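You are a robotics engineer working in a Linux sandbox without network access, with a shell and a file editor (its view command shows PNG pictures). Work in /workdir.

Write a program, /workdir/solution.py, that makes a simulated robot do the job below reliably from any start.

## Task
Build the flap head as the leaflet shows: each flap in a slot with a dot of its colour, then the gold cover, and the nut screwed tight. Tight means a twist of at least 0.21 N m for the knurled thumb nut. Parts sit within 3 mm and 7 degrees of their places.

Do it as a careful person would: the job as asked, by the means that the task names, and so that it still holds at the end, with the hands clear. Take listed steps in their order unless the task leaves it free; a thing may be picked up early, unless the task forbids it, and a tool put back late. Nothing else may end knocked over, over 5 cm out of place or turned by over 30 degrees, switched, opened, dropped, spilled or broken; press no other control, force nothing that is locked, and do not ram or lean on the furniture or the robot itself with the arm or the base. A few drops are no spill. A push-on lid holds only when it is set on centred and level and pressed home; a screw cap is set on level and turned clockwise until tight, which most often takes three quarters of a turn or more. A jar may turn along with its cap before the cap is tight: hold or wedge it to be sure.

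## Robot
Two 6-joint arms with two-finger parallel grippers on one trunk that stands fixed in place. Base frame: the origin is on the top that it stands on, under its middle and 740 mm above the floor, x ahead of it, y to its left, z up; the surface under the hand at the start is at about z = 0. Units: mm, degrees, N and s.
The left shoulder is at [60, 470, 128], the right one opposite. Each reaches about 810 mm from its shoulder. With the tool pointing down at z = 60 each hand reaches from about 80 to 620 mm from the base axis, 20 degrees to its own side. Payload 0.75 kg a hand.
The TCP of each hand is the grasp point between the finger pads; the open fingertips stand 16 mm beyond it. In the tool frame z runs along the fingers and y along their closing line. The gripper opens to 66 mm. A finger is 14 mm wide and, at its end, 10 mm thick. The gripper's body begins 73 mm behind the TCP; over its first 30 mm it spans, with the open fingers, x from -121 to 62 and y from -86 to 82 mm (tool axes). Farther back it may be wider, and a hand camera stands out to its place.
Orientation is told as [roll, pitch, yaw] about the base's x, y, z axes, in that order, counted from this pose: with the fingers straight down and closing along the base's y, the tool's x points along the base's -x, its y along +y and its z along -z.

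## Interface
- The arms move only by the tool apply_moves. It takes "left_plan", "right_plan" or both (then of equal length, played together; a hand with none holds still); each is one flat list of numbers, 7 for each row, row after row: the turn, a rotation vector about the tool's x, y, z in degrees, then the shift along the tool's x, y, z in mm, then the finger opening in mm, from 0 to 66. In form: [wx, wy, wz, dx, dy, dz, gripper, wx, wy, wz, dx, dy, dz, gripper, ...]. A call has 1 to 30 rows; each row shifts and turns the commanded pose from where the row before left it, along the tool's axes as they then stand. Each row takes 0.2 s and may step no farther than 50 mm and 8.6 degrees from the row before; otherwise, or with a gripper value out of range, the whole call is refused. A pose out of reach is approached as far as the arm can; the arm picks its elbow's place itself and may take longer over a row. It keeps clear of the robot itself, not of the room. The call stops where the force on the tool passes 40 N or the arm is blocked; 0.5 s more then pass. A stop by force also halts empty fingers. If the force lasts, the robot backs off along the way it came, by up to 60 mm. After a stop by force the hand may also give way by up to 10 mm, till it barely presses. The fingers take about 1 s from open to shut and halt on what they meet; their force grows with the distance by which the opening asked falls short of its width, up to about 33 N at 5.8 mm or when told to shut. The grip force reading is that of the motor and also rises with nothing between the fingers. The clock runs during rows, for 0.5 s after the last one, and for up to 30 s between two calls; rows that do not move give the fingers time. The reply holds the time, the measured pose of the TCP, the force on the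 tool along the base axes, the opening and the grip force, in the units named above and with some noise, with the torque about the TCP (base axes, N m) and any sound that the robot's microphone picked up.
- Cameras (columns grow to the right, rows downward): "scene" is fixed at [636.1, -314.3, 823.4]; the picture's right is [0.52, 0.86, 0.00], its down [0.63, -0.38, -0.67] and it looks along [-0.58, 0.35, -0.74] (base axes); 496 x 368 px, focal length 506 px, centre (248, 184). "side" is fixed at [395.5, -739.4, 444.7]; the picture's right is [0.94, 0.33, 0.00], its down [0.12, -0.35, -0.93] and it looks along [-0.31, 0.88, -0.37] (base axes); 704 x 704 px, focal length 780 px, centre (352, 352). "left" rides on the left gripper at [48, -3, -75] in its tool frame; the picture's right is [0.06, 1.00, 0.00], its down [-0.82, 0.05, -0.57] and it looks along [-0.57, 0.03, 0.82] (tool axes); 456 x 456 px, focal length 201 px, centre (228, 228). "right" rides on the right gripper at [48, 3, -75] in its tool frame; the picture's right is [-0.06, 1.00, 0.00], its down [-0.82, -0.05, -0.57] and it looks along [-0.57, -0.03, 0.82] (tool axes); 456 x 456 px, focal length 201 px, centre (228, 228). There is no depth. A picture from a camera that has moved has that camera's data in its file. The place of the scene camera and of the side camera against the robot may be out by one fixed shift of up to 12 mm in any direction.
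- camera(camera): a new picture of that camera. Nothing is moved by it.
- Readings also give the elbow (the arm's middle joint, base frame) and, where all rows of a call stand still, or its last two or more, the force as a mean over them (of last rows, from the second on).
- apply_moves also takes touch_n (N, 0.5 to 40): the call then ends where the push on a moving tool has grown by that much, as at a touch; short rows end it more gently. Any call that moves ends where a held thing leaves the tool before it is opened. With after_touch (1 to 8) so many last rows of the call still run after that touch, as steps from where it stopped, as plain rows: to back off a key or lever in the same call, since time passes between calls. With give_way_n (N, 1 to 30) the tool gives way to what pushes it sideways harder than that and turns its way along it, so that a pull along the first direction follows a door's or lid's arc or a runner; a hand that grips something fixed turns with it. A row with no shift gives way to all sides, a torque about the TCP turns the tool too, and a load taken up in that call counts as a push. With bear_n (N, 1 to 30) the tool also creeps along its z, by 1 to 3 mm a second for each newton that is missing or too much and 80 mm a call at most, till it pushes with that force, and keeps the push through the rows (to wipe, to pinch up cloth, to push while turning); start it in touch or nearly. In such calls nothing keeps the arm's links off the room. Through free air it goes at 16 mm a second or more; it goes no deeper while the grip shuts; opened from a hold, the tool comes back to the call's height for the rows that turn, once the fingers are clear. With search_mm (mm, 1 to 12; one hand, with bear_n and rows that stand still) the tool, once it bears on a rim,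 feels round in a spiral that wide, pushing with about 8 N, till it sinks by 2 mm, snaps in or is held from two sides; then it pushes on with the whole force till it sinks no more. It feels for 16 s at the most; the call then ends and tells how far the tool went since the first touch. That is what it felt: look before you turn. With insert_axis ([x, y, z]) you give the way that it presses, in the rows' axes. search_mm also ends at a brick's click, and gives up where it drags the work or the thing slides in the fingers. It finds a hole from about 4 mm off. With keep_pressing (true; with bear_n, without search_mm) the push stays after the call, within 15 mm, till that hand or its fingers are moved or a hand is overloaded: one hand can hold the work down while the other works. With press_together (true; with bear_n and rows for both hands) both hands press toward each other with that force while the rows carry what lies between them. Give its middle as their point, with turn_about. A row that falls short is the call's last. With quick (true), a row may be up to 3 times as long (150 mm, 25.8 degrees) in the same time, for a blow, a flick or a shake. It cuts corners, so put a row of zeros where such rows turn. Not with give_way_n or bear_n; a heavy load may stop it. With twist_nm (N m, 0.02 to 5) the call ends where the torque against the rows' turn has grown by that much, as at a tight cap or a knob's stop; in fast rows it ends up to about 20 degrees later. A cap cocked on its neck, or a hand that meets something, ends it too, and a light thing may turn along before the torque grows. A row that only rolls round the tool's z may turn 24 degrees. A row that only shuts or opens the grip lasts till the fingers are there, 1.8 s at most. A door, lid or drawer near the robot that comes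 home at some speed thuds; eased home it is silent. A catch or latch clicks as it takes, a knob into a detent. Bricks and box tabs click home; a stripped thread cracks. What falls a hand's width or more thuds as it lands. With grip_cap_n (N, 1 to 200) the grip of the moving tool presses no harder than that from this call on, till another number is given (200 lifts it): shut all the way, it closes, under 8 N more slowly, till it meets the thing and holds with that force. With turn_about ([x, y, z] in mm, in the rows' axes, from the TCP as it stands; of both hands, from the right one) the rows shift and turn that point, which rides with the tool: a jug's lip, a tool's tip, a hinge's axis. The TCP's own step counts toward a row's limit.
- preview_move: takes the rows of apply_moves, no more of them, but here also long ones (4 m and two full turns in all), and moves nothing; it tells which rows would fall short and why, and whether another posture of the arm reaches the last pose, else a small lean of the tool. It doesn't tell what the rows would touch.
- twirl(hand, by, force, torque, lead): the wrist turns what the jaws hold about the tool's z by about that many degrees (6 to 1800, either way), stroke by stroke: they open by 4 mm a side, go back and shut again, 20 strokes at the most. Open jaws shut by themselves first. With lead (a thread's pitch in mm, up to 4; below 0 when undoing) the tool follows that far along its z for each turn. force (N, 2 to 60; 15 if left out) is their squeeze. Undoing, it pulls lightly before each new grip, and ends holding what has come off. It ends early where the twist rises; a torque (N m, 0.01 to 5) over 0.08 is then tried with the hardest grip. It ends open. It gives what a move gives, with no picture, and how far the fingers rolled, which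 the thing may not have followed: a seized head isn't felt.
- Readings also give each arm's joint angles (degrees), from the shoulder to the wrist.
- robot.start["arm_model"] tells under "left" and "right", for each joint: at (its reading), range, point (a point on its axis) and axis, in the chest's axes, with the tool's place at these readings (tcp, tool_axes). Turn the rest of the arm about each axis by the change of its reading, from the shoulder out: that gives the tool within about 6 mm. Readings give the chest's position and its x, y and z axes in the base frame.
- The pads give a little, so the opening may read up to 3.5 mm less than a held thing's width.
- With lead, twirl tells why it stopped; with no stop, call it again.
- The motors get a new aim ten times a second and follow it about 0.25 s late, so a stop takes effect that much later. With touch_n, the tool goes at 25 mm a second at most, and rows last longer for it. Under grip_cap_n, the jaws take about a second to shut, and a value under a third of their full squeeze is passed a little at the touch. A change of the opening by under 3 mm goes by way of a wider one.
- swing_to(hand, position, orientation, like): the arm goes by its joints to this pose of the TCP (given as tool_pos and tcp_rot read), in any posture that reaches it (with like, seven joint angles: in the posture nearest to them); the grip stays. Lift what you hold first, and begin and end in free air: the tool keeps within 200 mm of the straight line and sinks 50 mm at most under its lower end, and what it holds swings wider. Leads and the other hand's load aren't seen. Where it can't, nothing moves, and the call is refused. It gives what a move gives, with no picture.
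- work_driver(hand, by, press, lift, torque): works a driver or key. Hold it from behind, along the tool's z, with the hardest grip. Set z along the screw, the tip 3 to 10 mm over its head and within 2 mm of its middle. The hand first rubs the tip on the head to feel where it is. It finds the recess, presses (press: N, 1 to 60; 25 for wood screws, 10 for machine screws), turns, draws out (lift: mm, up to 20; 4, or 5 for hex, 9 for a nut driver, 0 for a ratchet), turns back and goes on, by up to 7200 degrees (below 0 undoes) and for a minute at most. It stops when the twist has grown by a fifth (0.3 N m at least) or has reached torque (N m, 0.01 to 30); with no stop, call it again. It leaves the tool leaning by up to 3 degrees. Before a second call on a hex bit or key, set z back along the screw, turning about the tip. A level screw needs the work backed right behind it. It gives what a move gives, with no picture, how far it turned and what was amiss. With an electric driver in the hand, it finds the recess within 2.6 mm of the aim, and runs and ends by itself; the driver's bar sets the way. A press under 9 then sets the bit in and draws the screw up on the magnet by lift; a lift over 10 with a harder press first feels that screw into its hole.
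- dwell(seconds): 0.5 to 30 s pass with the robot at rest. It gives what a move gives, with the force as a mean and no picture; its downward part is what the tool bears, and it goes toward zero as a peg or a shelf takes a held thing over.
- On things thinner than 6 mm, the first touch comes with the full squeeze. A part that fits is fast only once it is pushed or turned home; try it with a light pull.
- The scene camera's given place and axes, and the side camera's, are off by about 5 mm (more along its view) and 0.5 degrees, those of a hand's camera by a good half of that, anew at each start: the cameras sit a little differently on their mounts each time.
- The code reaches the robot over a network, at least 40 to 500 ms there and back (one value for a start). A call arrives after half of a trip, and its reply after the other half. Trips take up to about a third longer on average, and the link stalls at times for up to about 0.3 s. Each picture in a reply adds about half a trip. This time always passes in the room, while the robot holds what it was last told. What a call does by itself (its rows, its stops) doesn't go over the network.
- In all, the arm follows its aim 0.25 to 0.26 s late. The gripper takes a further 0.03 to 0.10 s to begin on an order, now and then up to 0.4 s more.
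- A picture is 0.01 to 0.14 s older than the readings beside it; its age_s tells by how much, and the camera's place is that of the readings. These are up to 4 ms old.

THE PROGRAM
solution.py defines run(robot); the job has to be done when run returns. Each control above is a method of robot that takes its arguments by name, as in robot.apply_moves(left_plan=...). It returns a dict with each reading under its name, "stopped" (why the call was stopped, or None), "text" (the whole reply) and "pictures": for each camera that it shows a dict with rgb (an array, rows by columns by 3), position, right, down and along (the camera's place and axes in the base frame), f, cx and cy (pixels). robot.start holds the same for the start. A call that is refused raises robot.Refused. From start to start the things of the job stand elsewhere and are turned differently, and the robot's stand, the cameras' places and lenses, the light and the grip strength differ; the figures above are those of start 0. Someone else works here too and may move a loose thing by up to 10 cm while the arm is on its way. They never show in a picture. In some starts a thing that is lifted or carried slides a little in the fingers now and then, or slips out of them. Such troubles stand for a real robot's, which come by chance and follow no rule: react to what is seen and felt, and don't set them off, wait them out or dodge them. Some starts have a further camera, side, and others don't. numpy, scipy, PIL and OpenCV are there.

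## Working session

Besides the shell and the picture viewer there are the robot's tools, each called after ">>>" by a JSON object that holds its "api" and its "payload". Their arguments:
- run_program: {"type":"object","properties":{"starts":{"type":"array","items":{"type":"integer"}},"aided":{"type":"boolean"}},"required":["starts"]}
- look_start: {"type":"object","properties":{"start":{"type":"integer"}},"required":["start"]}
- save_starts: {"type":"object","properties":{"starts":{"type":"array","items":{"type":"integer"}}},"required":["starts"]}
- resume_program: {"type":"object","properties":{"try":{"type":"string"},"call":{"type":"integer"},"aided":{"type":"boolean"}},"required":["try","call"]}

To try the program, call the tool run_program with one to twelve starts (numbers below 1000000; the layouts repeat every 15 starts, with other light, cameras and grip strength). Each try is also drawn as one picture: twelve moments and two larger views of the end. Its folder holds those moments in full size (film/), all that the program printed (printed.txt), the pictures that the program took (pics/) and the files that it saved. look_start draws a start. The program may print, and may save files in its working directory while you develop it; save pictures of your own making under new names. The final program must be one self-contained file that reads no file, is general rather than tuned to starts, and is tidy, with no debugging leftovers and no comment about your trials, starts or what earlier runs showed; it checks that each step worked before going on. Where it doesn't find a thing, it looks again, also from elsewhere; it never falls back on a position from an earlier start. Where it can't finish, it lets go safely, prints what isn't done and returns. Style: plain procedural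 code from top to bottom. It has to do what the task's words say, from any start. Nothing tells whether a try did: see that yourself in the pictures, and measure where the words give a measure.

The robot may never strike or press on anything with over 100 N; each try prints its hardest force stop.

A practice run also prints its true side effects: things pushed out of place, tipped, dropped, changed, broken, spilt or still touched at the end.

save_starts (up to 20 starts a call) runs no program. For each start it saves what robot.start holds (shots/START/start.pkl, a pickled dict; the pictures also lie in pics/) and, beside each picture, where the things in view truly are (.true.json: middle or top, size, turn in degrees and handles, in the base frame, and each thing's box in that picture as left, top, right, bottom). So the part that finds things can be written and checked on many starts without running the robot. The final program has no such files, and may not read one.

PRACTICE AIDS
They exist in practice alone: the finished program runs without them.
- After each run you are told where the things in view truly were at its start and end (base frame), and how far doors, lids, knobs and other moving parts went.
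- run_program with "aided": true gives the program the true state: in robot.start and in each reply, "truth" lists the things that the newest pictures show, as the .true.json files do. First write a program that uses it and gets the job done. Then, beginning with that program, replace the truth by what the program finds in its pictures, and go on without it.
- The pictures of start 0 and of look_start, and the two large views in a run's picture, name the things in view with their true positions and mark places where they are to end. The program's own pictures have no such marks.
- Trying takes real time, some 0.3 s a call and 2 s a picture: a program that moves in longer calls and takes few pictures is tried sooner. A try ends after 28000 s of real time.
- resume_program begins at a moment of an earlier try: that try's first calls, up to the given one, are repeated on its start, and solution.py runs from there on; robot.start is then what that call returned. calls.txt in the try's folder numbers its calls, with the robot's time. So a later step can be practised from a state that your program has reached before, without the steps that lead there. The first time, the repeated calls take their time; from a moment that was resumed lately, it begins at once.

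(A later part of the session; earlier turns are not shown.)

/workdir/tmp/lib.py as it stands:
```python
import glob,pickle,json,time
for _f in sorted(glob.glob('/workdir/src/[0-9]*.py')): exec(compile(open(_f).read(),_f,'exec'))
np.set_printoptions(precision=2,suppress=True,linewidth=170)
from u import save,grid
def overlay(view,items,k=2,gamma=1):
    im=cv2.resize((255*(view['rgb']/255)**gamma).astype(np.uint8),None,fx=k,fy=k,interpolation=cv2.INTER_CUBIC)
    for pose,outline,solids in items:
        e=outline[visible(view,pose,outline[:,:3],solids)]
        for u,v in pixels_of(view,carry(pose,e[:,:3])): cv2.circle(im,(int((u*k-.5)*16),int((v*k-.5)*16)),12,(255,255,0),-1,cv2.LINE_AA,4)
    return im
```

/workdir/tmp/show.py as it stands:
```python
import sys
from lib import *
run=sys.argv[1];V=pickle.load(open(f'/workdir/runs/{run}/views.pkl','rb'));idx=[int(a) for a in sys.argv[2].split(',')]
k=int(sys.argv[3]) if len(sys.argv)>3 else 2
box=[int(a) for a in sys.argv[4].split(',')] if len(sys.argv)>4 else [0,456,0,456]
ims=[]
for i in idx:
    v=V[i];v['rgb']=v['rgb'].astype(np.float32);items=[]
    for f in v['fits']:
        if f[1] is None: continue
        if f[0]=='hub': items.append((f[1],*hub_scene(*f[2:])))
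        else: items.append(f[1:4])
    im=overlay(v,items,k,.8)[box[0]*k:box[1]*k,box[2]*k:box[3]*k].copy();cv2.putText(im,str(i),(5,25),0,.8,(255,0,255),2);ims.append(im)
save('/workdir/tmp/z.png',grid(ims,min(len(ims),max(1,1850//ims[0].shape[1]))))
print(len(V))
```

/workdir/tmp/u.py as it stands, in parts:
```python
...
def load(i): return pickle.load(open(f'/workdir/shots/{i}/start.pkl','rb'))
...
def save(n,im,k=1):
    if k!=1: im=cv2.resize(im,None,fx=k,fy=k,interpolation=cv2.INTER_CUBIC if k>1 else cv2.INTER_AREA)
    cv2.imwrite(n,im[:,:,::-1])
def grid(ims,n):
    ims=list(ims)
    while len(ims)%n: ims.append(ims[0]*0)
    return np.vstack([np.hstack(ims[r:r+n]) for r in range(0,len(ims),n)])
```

>>> {"api": "run_program", "payload": {"starts": [0,7,3]}}

```text
start 0: the program ran to its end; ended at 652 s after 369 calls; force stops 0; side effects: none; picture: runs/018_start0/film.png
truly, at the start (base frame, mm): red abrasive flap middle [70.0, -176.0, 26.0], turned -175.0 degrees; green abrasive flap middle [137.0, -217.0, 26.0], turned -175.0 degrees; blue abrasive flap middle [6.0, -181.0, 26.0], turned -175.0 degrees; red abrasive flap middle [130.0, -125.0, 26.0], turned -175.0 degrees; green abrasive flap middle [66.0, -130.0, 26.0], turned -175.0 degrees; blue abrasive flap middle [73.0, -222.0, 26.0], turned -175.0 degrees; red abrasive flap middle [10.0, -227.0, 26.0], turned -175.0 degrees; green abrasive flap middle [2.0, -135.0, 26.0], turned -175.0 degrees; blue abrasive flap middle [134.0, -171.0, 26.0], turned -175.0 degrees; gold cover disc middle [174.0, 181.0, 5.0], turned 63.0 degrees; knurled thumb nut middle [56.0, 106.0, 8.0], turned 79.0 degrees; sample clevis pin middle [155.0, 630.0, 38.0], turned 110.0 degrees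; black pin block middle [155.0, 630.0, 9.0], turned 86.0 degrees; cream flap holder middle [70.0, -176.0, 8.0], turned 95.0 degrees
truly, at the end (base frame, mm): red abrasive flap middle [198.0, 20.0, 57.0], turned 0.0 degrees; green abrasive flap middle [189.0, 48.0, 58.0], turned 40.0 degrees; blue abrasive flap middle [189.0, -8.0, 57.0], turned -40.0 degrees; red abrasive flap middle [133.0, 58.0, 57.0], turned 120.0 degrees; green abrasive flap middle [114.0, 35.0, 57.0], turned 160.0 degrees; blue abrasive flap middle [114.0, 5.0, 57.0], turned -160.0 degrees; red abrasive flap middle [133.0, -18.0, 57.0], turned -120.0 degrees; green abrasive flap middle [162.0, -23.0, 57.0], turned -80.0 degrees; blue abrasive flap middle [163.0, 63.0, 58.0], turned 80.0 degrees; gold cover disc middle [155.0, 19.0, 80.0], turned 38.0 degrees; knurled thumb nut middle [155.0, 20.0, 93.0], turned 55.0 degrees; sample clevis pin middle [155.0, 630.0, 38.0], turned 110.0 degrees; black pin block middle [155.0, 630.0, 9.0], turned 86.0 degrees; cream flap holder middle [70.0, -175.0, 8.0], turned 95.0 degrees
3 -0.18]
   gap 54.8 33.1 [-0.36 -0.96  0.2   2.17 -0.62  0.99]
      [view 86 t=382]   held [-0.18 -1.08 -0.01  0.82 -0.04 -0.3 ]
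      [view 87 t=385]   hub 1.0 [-0.24 -0.07  0.   -3.25 -0.27 -0.68]
      [view 88 t=390]   hub 0.95 [0.08 0.04 0.07 1.76 0.79 0.34]
   land 0 [-0.29 -1.87 -2.3 ] [0.8, 0.0, 4.0] None
   land 1 [-0.2  -0.19 -3.75] [0.7, -0.4, 2.7] None
   home [-0.52 -1.07  0.04] [-0.6, -0.3, 4.4] None
      [view 89 t=401]   sits 0.83 [-0.6   0.13  0.84] [-0.87 -0.22  0.  ]
      [view 90 t=404]seek nut left [('upright', 0.91, array([ 57.23, 103.03,  12.27]))]
FETCH nut [ 57.23 103.03  12.27] cost 0.03
      [view 91 t=407]   pick 45 0.93 [-0.1   0.18  0.   -5.31 -3.5  -0.55]
      [view 92 t=408]   pick 24 0.93 [ 0.29 -0.42  0.   -0.44  0.03 -0.07]
      [view 93 t=410]   pick 0 0.93 [-0.2   0.21 -0.   -0.49 -0.01 -0.26]
   gap 30.6 32.9 [ 0.16  0.34  0.06  1.28  1.19 -0.22]
      [view 94 t=413]   held [ 0.33  0.84 -0.01  0.25 -0.01  0.6 ]
      [view 95 t=416]   hub 0.88 [-0.16 -0.08 -0.06 -1.75 -0.19  0.21]
      [view 96 t=419]   hub 0.86 [-0.06 -0.01  0.05  1.42  0.48  0.08]
   land 0 [ 0.28 -0.59 -3.91] [-1.0, -1.2, 2.1] None
   stroke True [153.39  21.28 108.91] 30.9 0.05920430838026386
   turned 154.97651374348308 0.07963741389800745 [153.6   21.34 107.43] None
   stroke True [153.71  22.51 109.12] 30.1 0.10348198541457995
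   turned 154.69292192134952 0.11214582687073664 [152.73  22.29 107.46] None
   stroke True [153.32  20.88 110.96] 31.1 0.12226964067215955
   turned 154.1774060259459 0.11816839220559273 [154.    20.89 109.78] None
   stroke True [153.92  22.92 107.98] 30.3 0.053884788846528774
   turned 154.47584654669018 0.03137264943730071 [152.54  22.43 106.77] None
   stroke True [153.29  20.81 108.89] 30.8 0.05935633619697298
   turned 154.48153198927085 0.13685959025519034 [153.7   20.77 107.88] None
   stroke True [153.31  20.91 108.78] 30.6 0.06031903216774356
   turned 154.78503332381297 0.0699681764518746 [153.69  21.28 107.6 ] None
   stroke True [153.64  22.35 107.57] 30.4 0.09025159767904839
   turned 43.10571273699571 -0.5673060739782206 [154.05  22.09 107.  ] stopped in row 11 (left hand): the torque grew by the amount asked; the commanded pose is now the measured one
   stroke False [152.32  22.81 105.97] 29.7 0.09281979946472806
   tight -27.812030291686494 0.4987408924386316 0.07528531492339598
      [view 97 t=647]   sits 0.8 [ 0.23  0.42 -0.42] [ 0.33  0.05 -0.  ]
The flap head is built and its nut is tight.

start 7: the program ran to its end; ended at 108 s after 52 calls; force stops 0; side effects: none; picture: runs/018_start7/film.png
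truly, at the start (base frame, mm): red abrasive flap middle [210.0, 151.0, 26.0], turned 15.0 degrees; green abrasive flap middle [137.0, 179.0, 26.0], turned 15.0 degrees; blue abrasive flap middle [272.0, 167.0, 26.0], turned 15.0 degrees; red abrasive flap middle [160.0, 90.0, 26.0], turned 15.0 degrees; green abrasive flap middle [222.0, 107.0, 26.0], turned 15.0 degrees; blue abrasive flap middle [199.0, 196.0, 26.0], turned 15.0 degrees; red abrasive flap middle [261.0, 212.0, 26.0], turned 15.0 degrees; green abrasive flap middle [284.0, 123.0, 26.0], turned 15.0 degrees; blue abrasive flap middle [149.0, 135.0, 26.0], turned 15.0 degrees; gold cover disc middle [3.0, -255.0, 5.0], turned -103.0 degrees; knurled thumb nut middle [146.0, -251.0, 8.0], turned -79.0 degrees; cream flap holder middle [210.0, 151.0, 8.0], turned -75.0 degrees; leaflet middle [488.0, -29.0, 133.0], turned -100.0 degrees
truly, at the end (base frame, mm): red abrasive flap middle [210.0, 151.0, 26.0], turned 15.0 degrees; green abrasive flap middle [137.0, 179.0, 26.0], turned 15.0 degrees; blue abrasive flap middle [272.0, 167.0, 26.0], turned 15.0 degrees; red abrasive flap middle [160.0, 90.0, 26.0], turned 15.0 degrees; green abrasive flap middle [222.0, 107.0, 26.0], turned 15.0 degrees; blue abrasive flap middle [199.0, 196.0, 26.0], turned 15.0 degrees; red abrasive flap middle [261.0, 212.0, 26.0], turned 15.0 degrees; green abrasive flap middle [284.0, 123.0, 26.0], turned 15.0 degrees; blue abrasive flap middle [149.0, 135.0, 26.0], turned 15.0 degrees; gold cover disc middle [3.0, -255.0, 5.0], turned -103.0 degrees; knurled thumb nut middle [146.0, -251.0, 8.0], turned -79.0 degrees; cream flap holder middle [210.0, 151.0, 8.0], turned -75.0 degrees; sample clevis pin middle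 [145.0, -680.0, 38.0], turned -70.0 degrees; black pin block middle [145.0, -680.0, 9.0], turned -94.0 degrees
      [view 0 t=5]      [view 1 t=9]      [view 2 t=12]      [view 3 t=17]bearings left [ 0.    0.37  0.1   0.82 -1.46  0.12] [179.42 152.81 -71.78] [0, 1, 2, 0, 1, 2, 0, 1, 2]
      [view 4 t=27]      [view 5 t=30]      [view 6 t=33]      [view 7 t=38]bearings right [ 0.    0.32  0.2   0.07 -1.   -0.04] [-179.97  146.26  -67.65] [0, 1, 2, 0, 1, 2, 0, 1, 2]
      [view 8 t=40]seek red flap right [('upright', np.float64(0.6), array([168.03, 100.74,  22.01])), ('upright', np.float64(0.55), array([219.11, 162.01,  20.46])), ('lying', np.float64(0.59), array([274.57, 243.8 ,  10.1 ]))]
SLOT 0 red flap [168.03 100.74  22.01] cost 1.96 [  0. -30.   0.]
      [view 9 t=50]   pick 45 0.33 [-0.23  0.39 -0.7  -1.33 -2.29  2.32]
      [view 10 t=57]seek red flap right [('upright', np.float64(0.62), array([168.45,  98.66,  23.55])), ('lying', np.float64(0.58), array([221.01, 181.03,  12.66])), ('lying', np.float64(0.59), array([274.85, 245.98,   9.28]))]
SLOT 0 red flap [168.45  98.66  23.55] cost 1.42 [  0. -30.   0.]
      [view 11 t=65]   pick 45 0.36 [ 0.06  0.21  0.34 -0.01 -0.78 -0.42]
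      [view 12 t=72]seek red flap right [('upright', np.float64(0.63), array([168.02,  98.23,  23.17])), ('lying', np.float64(0.58), array([223.24, 180.38,  12.31])), ('lying', np.float64(0.54), array([274.21, 242.7 ,   9.86]))]
SLOT 0 red flap [168.02  98.23  23.17] cost 6.38 [  0. -10.   0.]
      [view 13 t=83]   pick 45 0.28 [-0.12  0.05  1.7   0.01 -1.64  0.28]
      [view 14 t=90]seek red flap right [('upright', np.float64(0.62), array([168.  , 101.32,  21.39])), ('lying', np.float64(0.58), array([220.82, 181.38,   9.75])), ('lying', np.float64(0.6), array([274.76, 243.92,  10.72]))]
SLOT 0 red flap [168.   101.32  21.39] cost 4.65 [  0. -30.   0.]
      [view 15 t=100]   pick 45 0.19 [-0.02  0.25  0.19 -0.16 -0.65  0.79]
Not done: 9 of the flaps, the cover and the nut

start 3: the program ran to its end; ended at 151 s after 98 calls; force stops 0; side effects: none; picture: runs/018_start3/film.png
truly, at the start (base frame, mm): red abrasive flap middle [77.0, -162.0, 26.0], turned 166.0 degrees; green abrasive flap middle [127.0, -223.0, 26.0], turned 166.0 degrees; blue abrasive flap middle [15.0, -146.0, 26.0], turned 166.0 degrees; red abrasive flap middle [150.0, -134.0, 26.0], turned 166.0 degrees; green abrasive flap middle [88.0, -118.0, 26.0], turned 166.0 degrees; blue abrasive flap middle [65.0, -207.0, 26.0], turned 166.0 degrees; red abrasive flap middle [3.0, -191.0, 26.0], turned 166.0 degrees; green abrasive flap middle [26.0, -102.0, 26.0], turned 166.0 degrees; blue abrasive flap middle [139.0, -178.0, 26.0], turned 166.0 degrees; gold cover disc middle [247.0, 143.0, 5.0], turned 127.0 degrees; knurled thumb nut middle [103.0, 126.0, 8.0], turned 107.0 degrees; sample clevis pin middle [155.0, 630.0, 38.0], turned 110.0 degrees; new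 element middle [215.0, -630.0, 15.0], turned 90.0 degrees; black pin block middle [155.0, 630.0, 9.0], turned 86.0 degrees; cream flap holder middle [77.0, -162.0, 8.0], turned 76.0 degrees
truly, at the end (base frame, mm): red abrasive flap middle [133.0, 58.0, 57.0], turned 120.0 degrees; green abrasive flap middle [127.0, -223.0, 26.0], turned 166.0 degrees; blue abrasive flap middle [15.0, -146.0, 26.0], turned 166.0 degrees; red abrasive flap middle [198.0, 20.0, 57.0], turned 0.0 degrees; green abrasive flap middle [88.0, -118.0, 26.0], turned 166.0 degrees; blue abrasive flap middle [65.0, -207.0, 26.0], turned 166.0 degrees; red abrasive flap middle [3.0, -191.0, 26.0], turned 166.0 degrees; green abrasive flap middle [26.0, -102.0, 26.0], turned 166.0 degrees; blue abrasive flap middle [139.0, -178.0, 26.0], turned 166.0 degrees; gold cover disc middle [247.0, 143.0, 5.0], turned 127.0 degrees; knurled thumb nut middle [103.0, 126.0, 8.0], turned 107.0 degrees; sample clevis pin middle [155.0, 630.0, 38.0], turned 110.0 degrees; new element middle [215.0, -630.0, 15.0], turned 90.0 degrees; black pin block middle [155.0, 630.0, 9.0], turned 86.0 degrees; cream flap holder middle [77.0, -162.0, 8.0], turned 76.0 degrees
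ick 24 0.87 [-0.05  0.13 -0.18 -0.27 -0.14  0.2 ]
      [view 11 t=46]   pick 0 0.92 [ 0.09  0.02  0.28  0.08  0.33 -0.4 ]
   gap 11.0 21.2 [ 0.57 -0.3  -0.09  0.34 -0.13 -0.42]
      [view 12 t=50]   held [-0.42 -0.21  0.11  0.78 -0.15  0.16]
      [view 13 t=55]   hub 1.0 [-0.18 -0.38 -0.06 -0.79  0.66 -1.17]
      [view 14 t=56]   hub 1.0 [ 0.04  0.04  0.04 -0.48 -0.31  0.2 ]
   land 0 [-0.88  1.06 -6.3 ] [0.5, 1.8, 2.9] None
   home [-1.08  0.92  0.74] [0.5, 3.1, 11.9] None
      [view 15 t=66]   sits 0.72 [-0.12  0.09  3.16] [-0.15 -0.32  0.72]
      [view 16 t=70]seek red flap right [('upright', np.float64(0.61), array([ -10.45, -187.69,   24.75])), ('upright', np.float64(0.64), array([  63.91, -161.22,   25.28]))]
SLOT 3 red flap [  63.91 -161.22   25.28] cost 0.02 [ 0. -5.  0.]
      [view 17 t=76]   pick 45 0.85 [ 0.23 -0.93  0.25 -0.38  3.67  1.67]
      [view 18 t=78]   pick 24 0.81 [-0.26  0.16 -0.17 -0.02  0.07 -0.91]
      [view 19 t=81]   pick 0 0.84 [ 0.06  0.17  0.03 -0.26  0.21 -0.66]
   gap 11.0 21.3 [ 0.07 -0.32  0.11  0.37 -0.56 -0.49]
      [view 20 t=84]   held [-0.07 -1.09 -0.13  1.27 -0.02 -2.33]
      [view 21 t=88]   hub 1.0 [ 0.49  0.59 -0.04 -1.1  -1.16  0.17]
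      [view 22 t=93]   hub 1.0 [ 0.02 -0.07 -0.01  0.19 -0.5   0.33]
   land 0 [-0.64  0.58 -6.23] [1.2, 1.7, 3.6] None
   home [-0.47  1.04  0.02] [-0.4, 6.5, 10.6] None
      [view 23 t=102]   sits 0.71 [ 0.13 -0.01  0.64] [ 0.05  1.   -0.59]
      [view 24 t=107]seek red flap right [('upright', np.float64(0.61), array([ -10.54, -187.68,   24.77]))]
SLOT 6 red flap [ -10.54 -187.68   24.77] cost 0.02 [ 0. -5.  0.]
      [view 25 t=112]   pick 45 0.48 [ 0.41 -0.15 -1.45 -2.21  1.6   0.98]
      [view 26 t=118]seek red flap right [('upright', np.float64(0.64), array([ -10.65, -187.51,   24.16]))]
SLOT 6 red flap [ -10.65 -187.51   24.16] cost 0.02 [ 0. -5.  0.]
      [view 27 t=123]   pick 45 0.4 [ 0.49  0.03 -0.38 -2.06  2.03  2.07]
      [view 28 t=128]seek red flap right [('upright', np.float64(0.61), array([ -10.43, -187.52,   24.5 ]))]
SLOT 6 red flap [ -10.43 -187.52   24.5 ] cost 0.02 [ 0. -5.  0.]
      [view 29 t=134]   pick 45 0.38 [ 0.08  0.09 -0.82 -2.02  1.67  1.94]
      [view 30 t=139]seek red flap right [('upright', np.float64(0.66), array([ -10.74, -187.82,   24.44]))]
SLOT 6 red flap [ -10.74 -187.82   24.44] cost 0.02 [ 0. -5.  0.]
      [view 31 t=144]   pick 45 0.38 [ 0.23 -0.09  0.13 -1.96  1.44  1.6 ]
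Not done: 7 of the flaps, the cover and the nut
```

```bash
cd /workdir/tmp && python - <<'EOF'
from lib import *
ims=[]
for r,idx in (('018_start3',(17,25,29)),('018_start7',(8,9,13))):
    V=pickle.load(open(f'/workdir/runs/{r}/views.pkl','rb'))
    for i in idx: ims.append(cv2.resize(V[i]['rgb'],None,fx=1.3,fy=1.3,interpolation=cv2.INTER_CUBIC))
save('z.png',grid(ims,3))
EOF
grep -h -E "land|home|sits|SLOT" ../runs/018_start0/printed.txt | sed 's/.*\]   sits/   sits/' | cut -c1-90
```

```text
SLOT 0 red flap [  60.91 -169.48   24.11] cost 0.02 [ 0. -5.  0.]
   land 0 [-0.98 -0.13 -9.68] [0.1, 1.8, 3.6] None
   home [-1.23  0.2   1.43] [0.5, 3.6, 15.0] None
   home [-1.18  0.38  1.31] [-0.7, 1.4, 16.1] None
   home [-1.16  0.57  1.18] [-1.1, -0.5, 19.0] None
   sits 0.79 [ 0.09 -0.01  0.39] [0.04 1.11 0.51]
SLOT 3 red flap [ 121.31 -117.92   23.23] cost 0.03 [ 0. -5.  0.]
   land 0 [-0.69 -0.34 -9.15] [0.9, 0.4, 4.9] None
   home [-0.31 -0.89  1.02] [0.4, 1.7, 14.3] None
   sits 0.75 [0.15 0.14 0.69] [-0.16  1.09 -0.31]
SLOT 6 red flap [   0.06 -220.42   23.88] cost 0.02 [ 0. -5.  0.]
   land 0 [ 0.09 -0.49 -6.45] [0.8, 0.8, 2.9] None
   home [ 0.28 -0.42  0.72] [0.9, -1.3, 8.4] None
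   sits 0.75 [ 0.17 -0.13  0.24] [0.19 1.3  0.82]
SLOT 1 green flap [ 128.36 -209.99   23.74] cost 0.02 [ 0. -5.  0.]
   land 0 [-0.15  0.09 -2.41] [0.8, 3.3, 3.6] None
   land 1 [ 0.22  0.62 -0.63] [2.7, 5.8, 13.4] None
   land 2 [ 0.39  0.84 -0.59] [2.4, 6.4, 12.4] None
   land 3 [  0.5    1.2  -34.93] [-1.0, -3.4, 0.4] stopped in row 3 (right hand): it sank 
   home [-0.41  0.48  0.05] [-2.9, -13.1, 3.4] None
   sits 0.79 [-0.06 -0.16  2.72] [0.2  0.19 0.51]
SLOT 4 green flap [  56.31 -121.9    21.86] cost 0.03 [  0. -10.   0.]
   land 0 [ 0.3  -1.02 -7.63] [0.9, 0.2, 4.2] None
   home [ 0.65 -0.94  0.86] [1.2, 2.4, 12.2] None
   sits 0.69 [0.09 0.09 0.66] [-0.09  0.84 -0.11]
SLOT 7 green flap [  -9.04 -126.91   21.05] cost 0.34 [ 0. 15.  0.]
   land 0 [-0.27  0.8  -4.58] [1.2, 0.7, 3.3] None
   home [ 0.08  0.46 -0.32] [-0.1, 1.5, 10.1] None
   sits 0.78 [-0.81 -0.17 14.4 ] [-0.06 -1.4  -0.  ]
SLOT 2 blue flap [ 124.79 -163.39   22.78] cost 0.03 [  0. -10.   0.]
   land 0 [-0.54  0.31 -7.7 ] [0.1, -1.3, 3.7] None
   home [-0.47  0.08  0.55] [-0.2, 5.7, 11.9] None
   sits 0.79 [-0.13  0.06  2.81] [-0.14 -0.26 -0.55]
SLOT 5 blue flap [  64.41 -215.07   23.97] cost 0.06 [  0. -15.   0.]
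   land 0 [ 0.53 -0.4  -7.79] [0.3, 0.1, 4.1] None
   home [ 0.31 -0.51  0.63] [1.8, 3.8, 12.0] None
   sits 0.65 [0.15 0.17 0.27] [-0.23  1.27 -0.48]
SLOT 8 blue flap [  -4.29 -173.59   22.55] cost 0.02 [ 0. -5.  0.]
   land 0 [  0.04  -0.64 -11.86] [1.1, 3.2, 3.5] None
   home [-0.2  -0.17  0.13] [0.9, 3.4, 14.4] None
   sits 0.84 [0.25 0.2  0.69] [-0.22  1.65  0.3 ]
   land 0 [-0.29 -1.87 -2.3 ] [0.8, 0.0, 4.0] None
   land 1 [-0.2  -0.19 -3.75] [0.7, -0.4, 2.7] None
   home [-0.52 -1.07  0.04] [-0.6, -0.3, 4.4] None
   sits 0.83 [-0.6   0.13  0.84] [-0.87 -0.22  0.  ]
   land 0 [ 0.28 -0.59 -3.91] [-1.0, -1.2, 2.1] None
   sits 0.8 [ 0.23  0.42 -0.42] [ 0.33  0.05 -0.  ]
```

View /workdir/tmp/z.png

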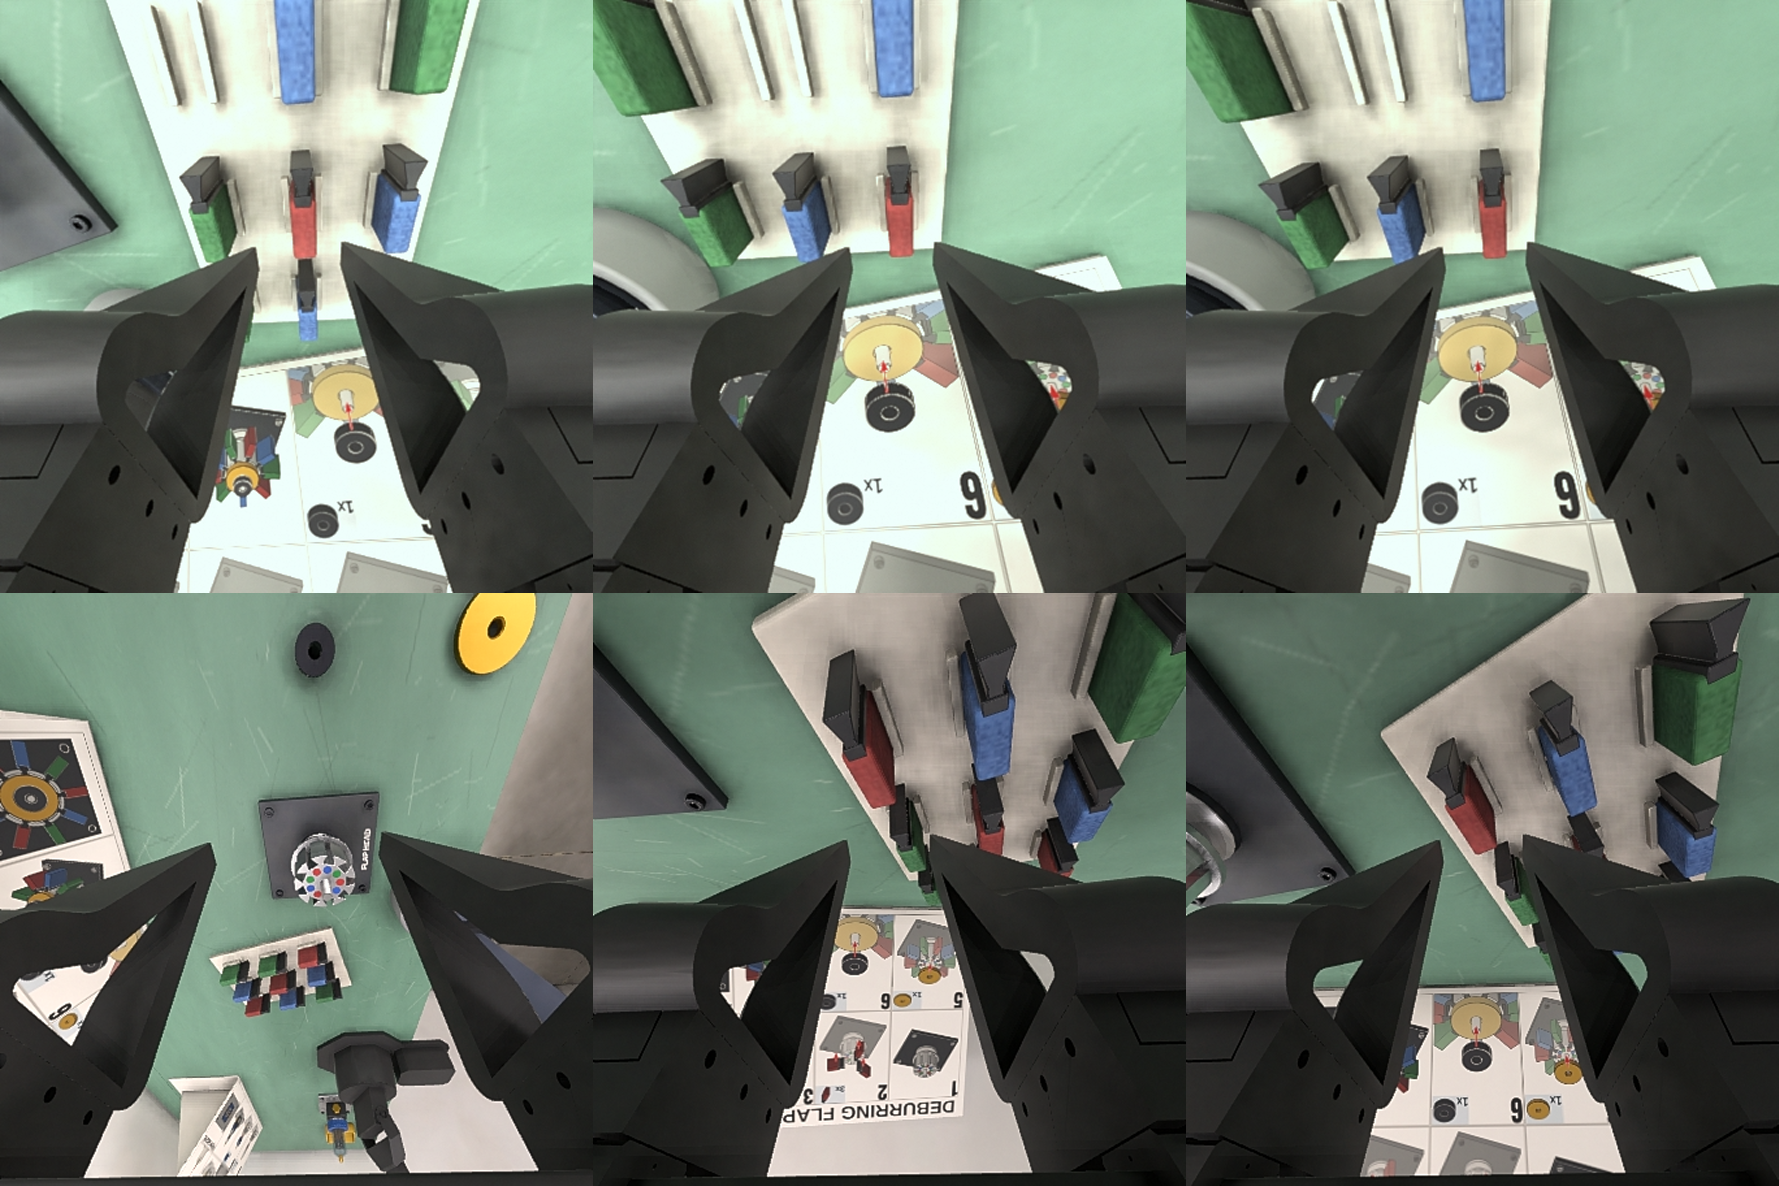

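```bash
cd /workdir/tmp && grep -E "sits" ../runs/018_start0/printed.txt | cut -c1-70; python show.py 018_start0 26,35,53,62,87,97 3 110,310,128,328; cd ..; python - <<'EOF'
import json,glob
for s in range(15):
    seen={}
    for f in glob.glob(f'shots/{s}/pics/*.true.json'):
        d=json.load(open(f)); d=d if isinstance(d,list) else d.get('things',d)
        for t in d:
            if 'leaflet' in t['name'] or 'holder' in t['name']: seen[t['name'][:7]]=(t['centre'],t['size'],t['yaw'],t['tilt'])
    print(s,seen)
EOF
```

```text
      [view 15 t=72]   sits 0.79 [ 0.09 -0.01  0.39] [0.04 1.11 0.51]
      [view 23 t=103]   sits 0.75 [0.15 0.14 0.69] [-0.16  1.09 -0.31]
      [view 31 t=130]   sits 0.75 [ 0.17 -0.13  0.24] [0.19 1.3  0.82]
      [view 39 t=180]   sits 0.79 [-0.06 -0.16  2.72] [0.2  0.19 0.51]
      [view 47 t=216]   sits 0.69 [0.09 0.09 0.66] [-0.09  0.84 -0.11]
      [view 55 t=254]   sits 0.78 [-0.81 -0.17 14.4 ] [-0.06 -1.4  -0.
      [view 63 t=292]   sits 0.79 [-0.13  0.06  2.81] [-0.14 -0.26 -0.
      [view 71 t=320]   sits 0.65 [0.15 0.17 0.27] [-0.23  1.27 -0.48]
      [view 79 t=359]   sits 0.84 [0.25 0.2  0.69] [-0.22  1.65  0.3 ]
      [view 89 t=401]   sits 0.83 [-0.6   0.13  0.84] [-0.87 -0.22  0.
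      [view 97 t=647]   sits 0.8 [ 0.23  0.42 -0.42] [ 0.33  0.05 -0. 
98
0 {'cream f': ([70.0, -176.0, 8.0], [144.0, 204.0, 15.0], 95.0, 0)}
1 {}
2 {}
3 {'cream f': ([77.0, -162.0, 8.0], [144.0, 204.0, 15.0], 76.0, 0)}
4 {'cream f': ([101.0, -148.0, 8.0], [144.0, 204.0, 15.0], 94.0, 0)}
5 {'cream f': ([99.0, -161.0, 8.0], [144.0, 204.0, 15.0], 98.0, 0)}
6 {}
7 {'cream f': ([210.0, 151.0, 8.0], [144.0, 204.0, 15.0], -75.0, 0), 'leaflet': ([488.0, -29.0, 133.0], [420.0, 193.0, 265.0], -100.0, 0)}
8 {'cream f': ([143.0, -193.0, 8.0], [144.0, 204.0, 15.0], 123.0, 0)}
9 {}
10 {}
11 {'cream f': ([73.0, -186.0, 8.0], [144.0, 204.0, 15.0], 128.0, 0)}
12 {}
13 {'cream f': ([73.0, -166.0, 8.0], [144.0, 204.0, 15.0], 89.0, 0)}
14 {'cream f': ([71.0, -181.0, 8.0], [144.0, 204.0, 15.0], 92.0, 0)}
```

View /workdir/tmp/z.png

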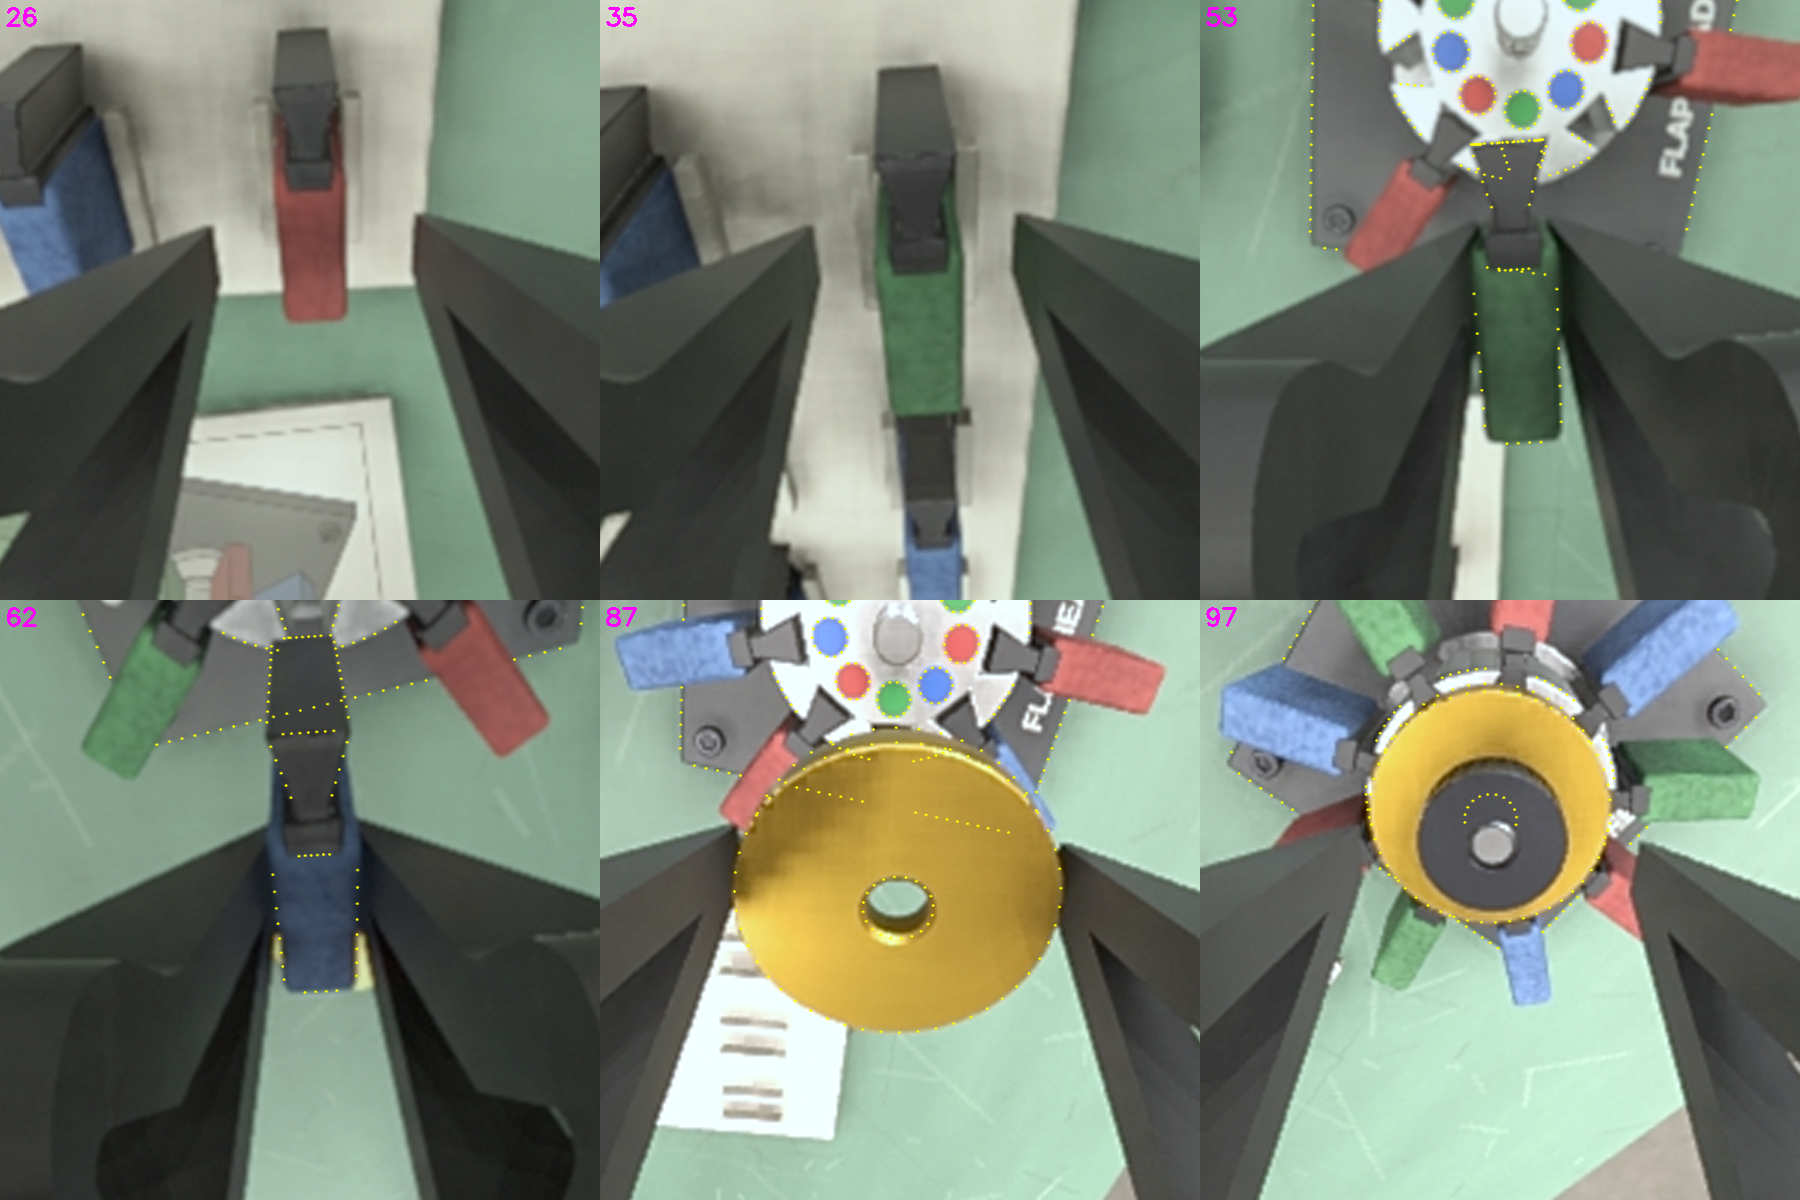

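```bash
cd /workdir/tmp && python show.py 018_start0 31,39,55,56,63,80 3 90,290,128,328; grep -h "leaflet" ../runs/0*/printed.txt | head -1 | cut -c1-100
```

```text
98
{'stopped': None, 'text': 'every row is in reach', 'every row is in reach': '', 'truth': [{'name': '
```

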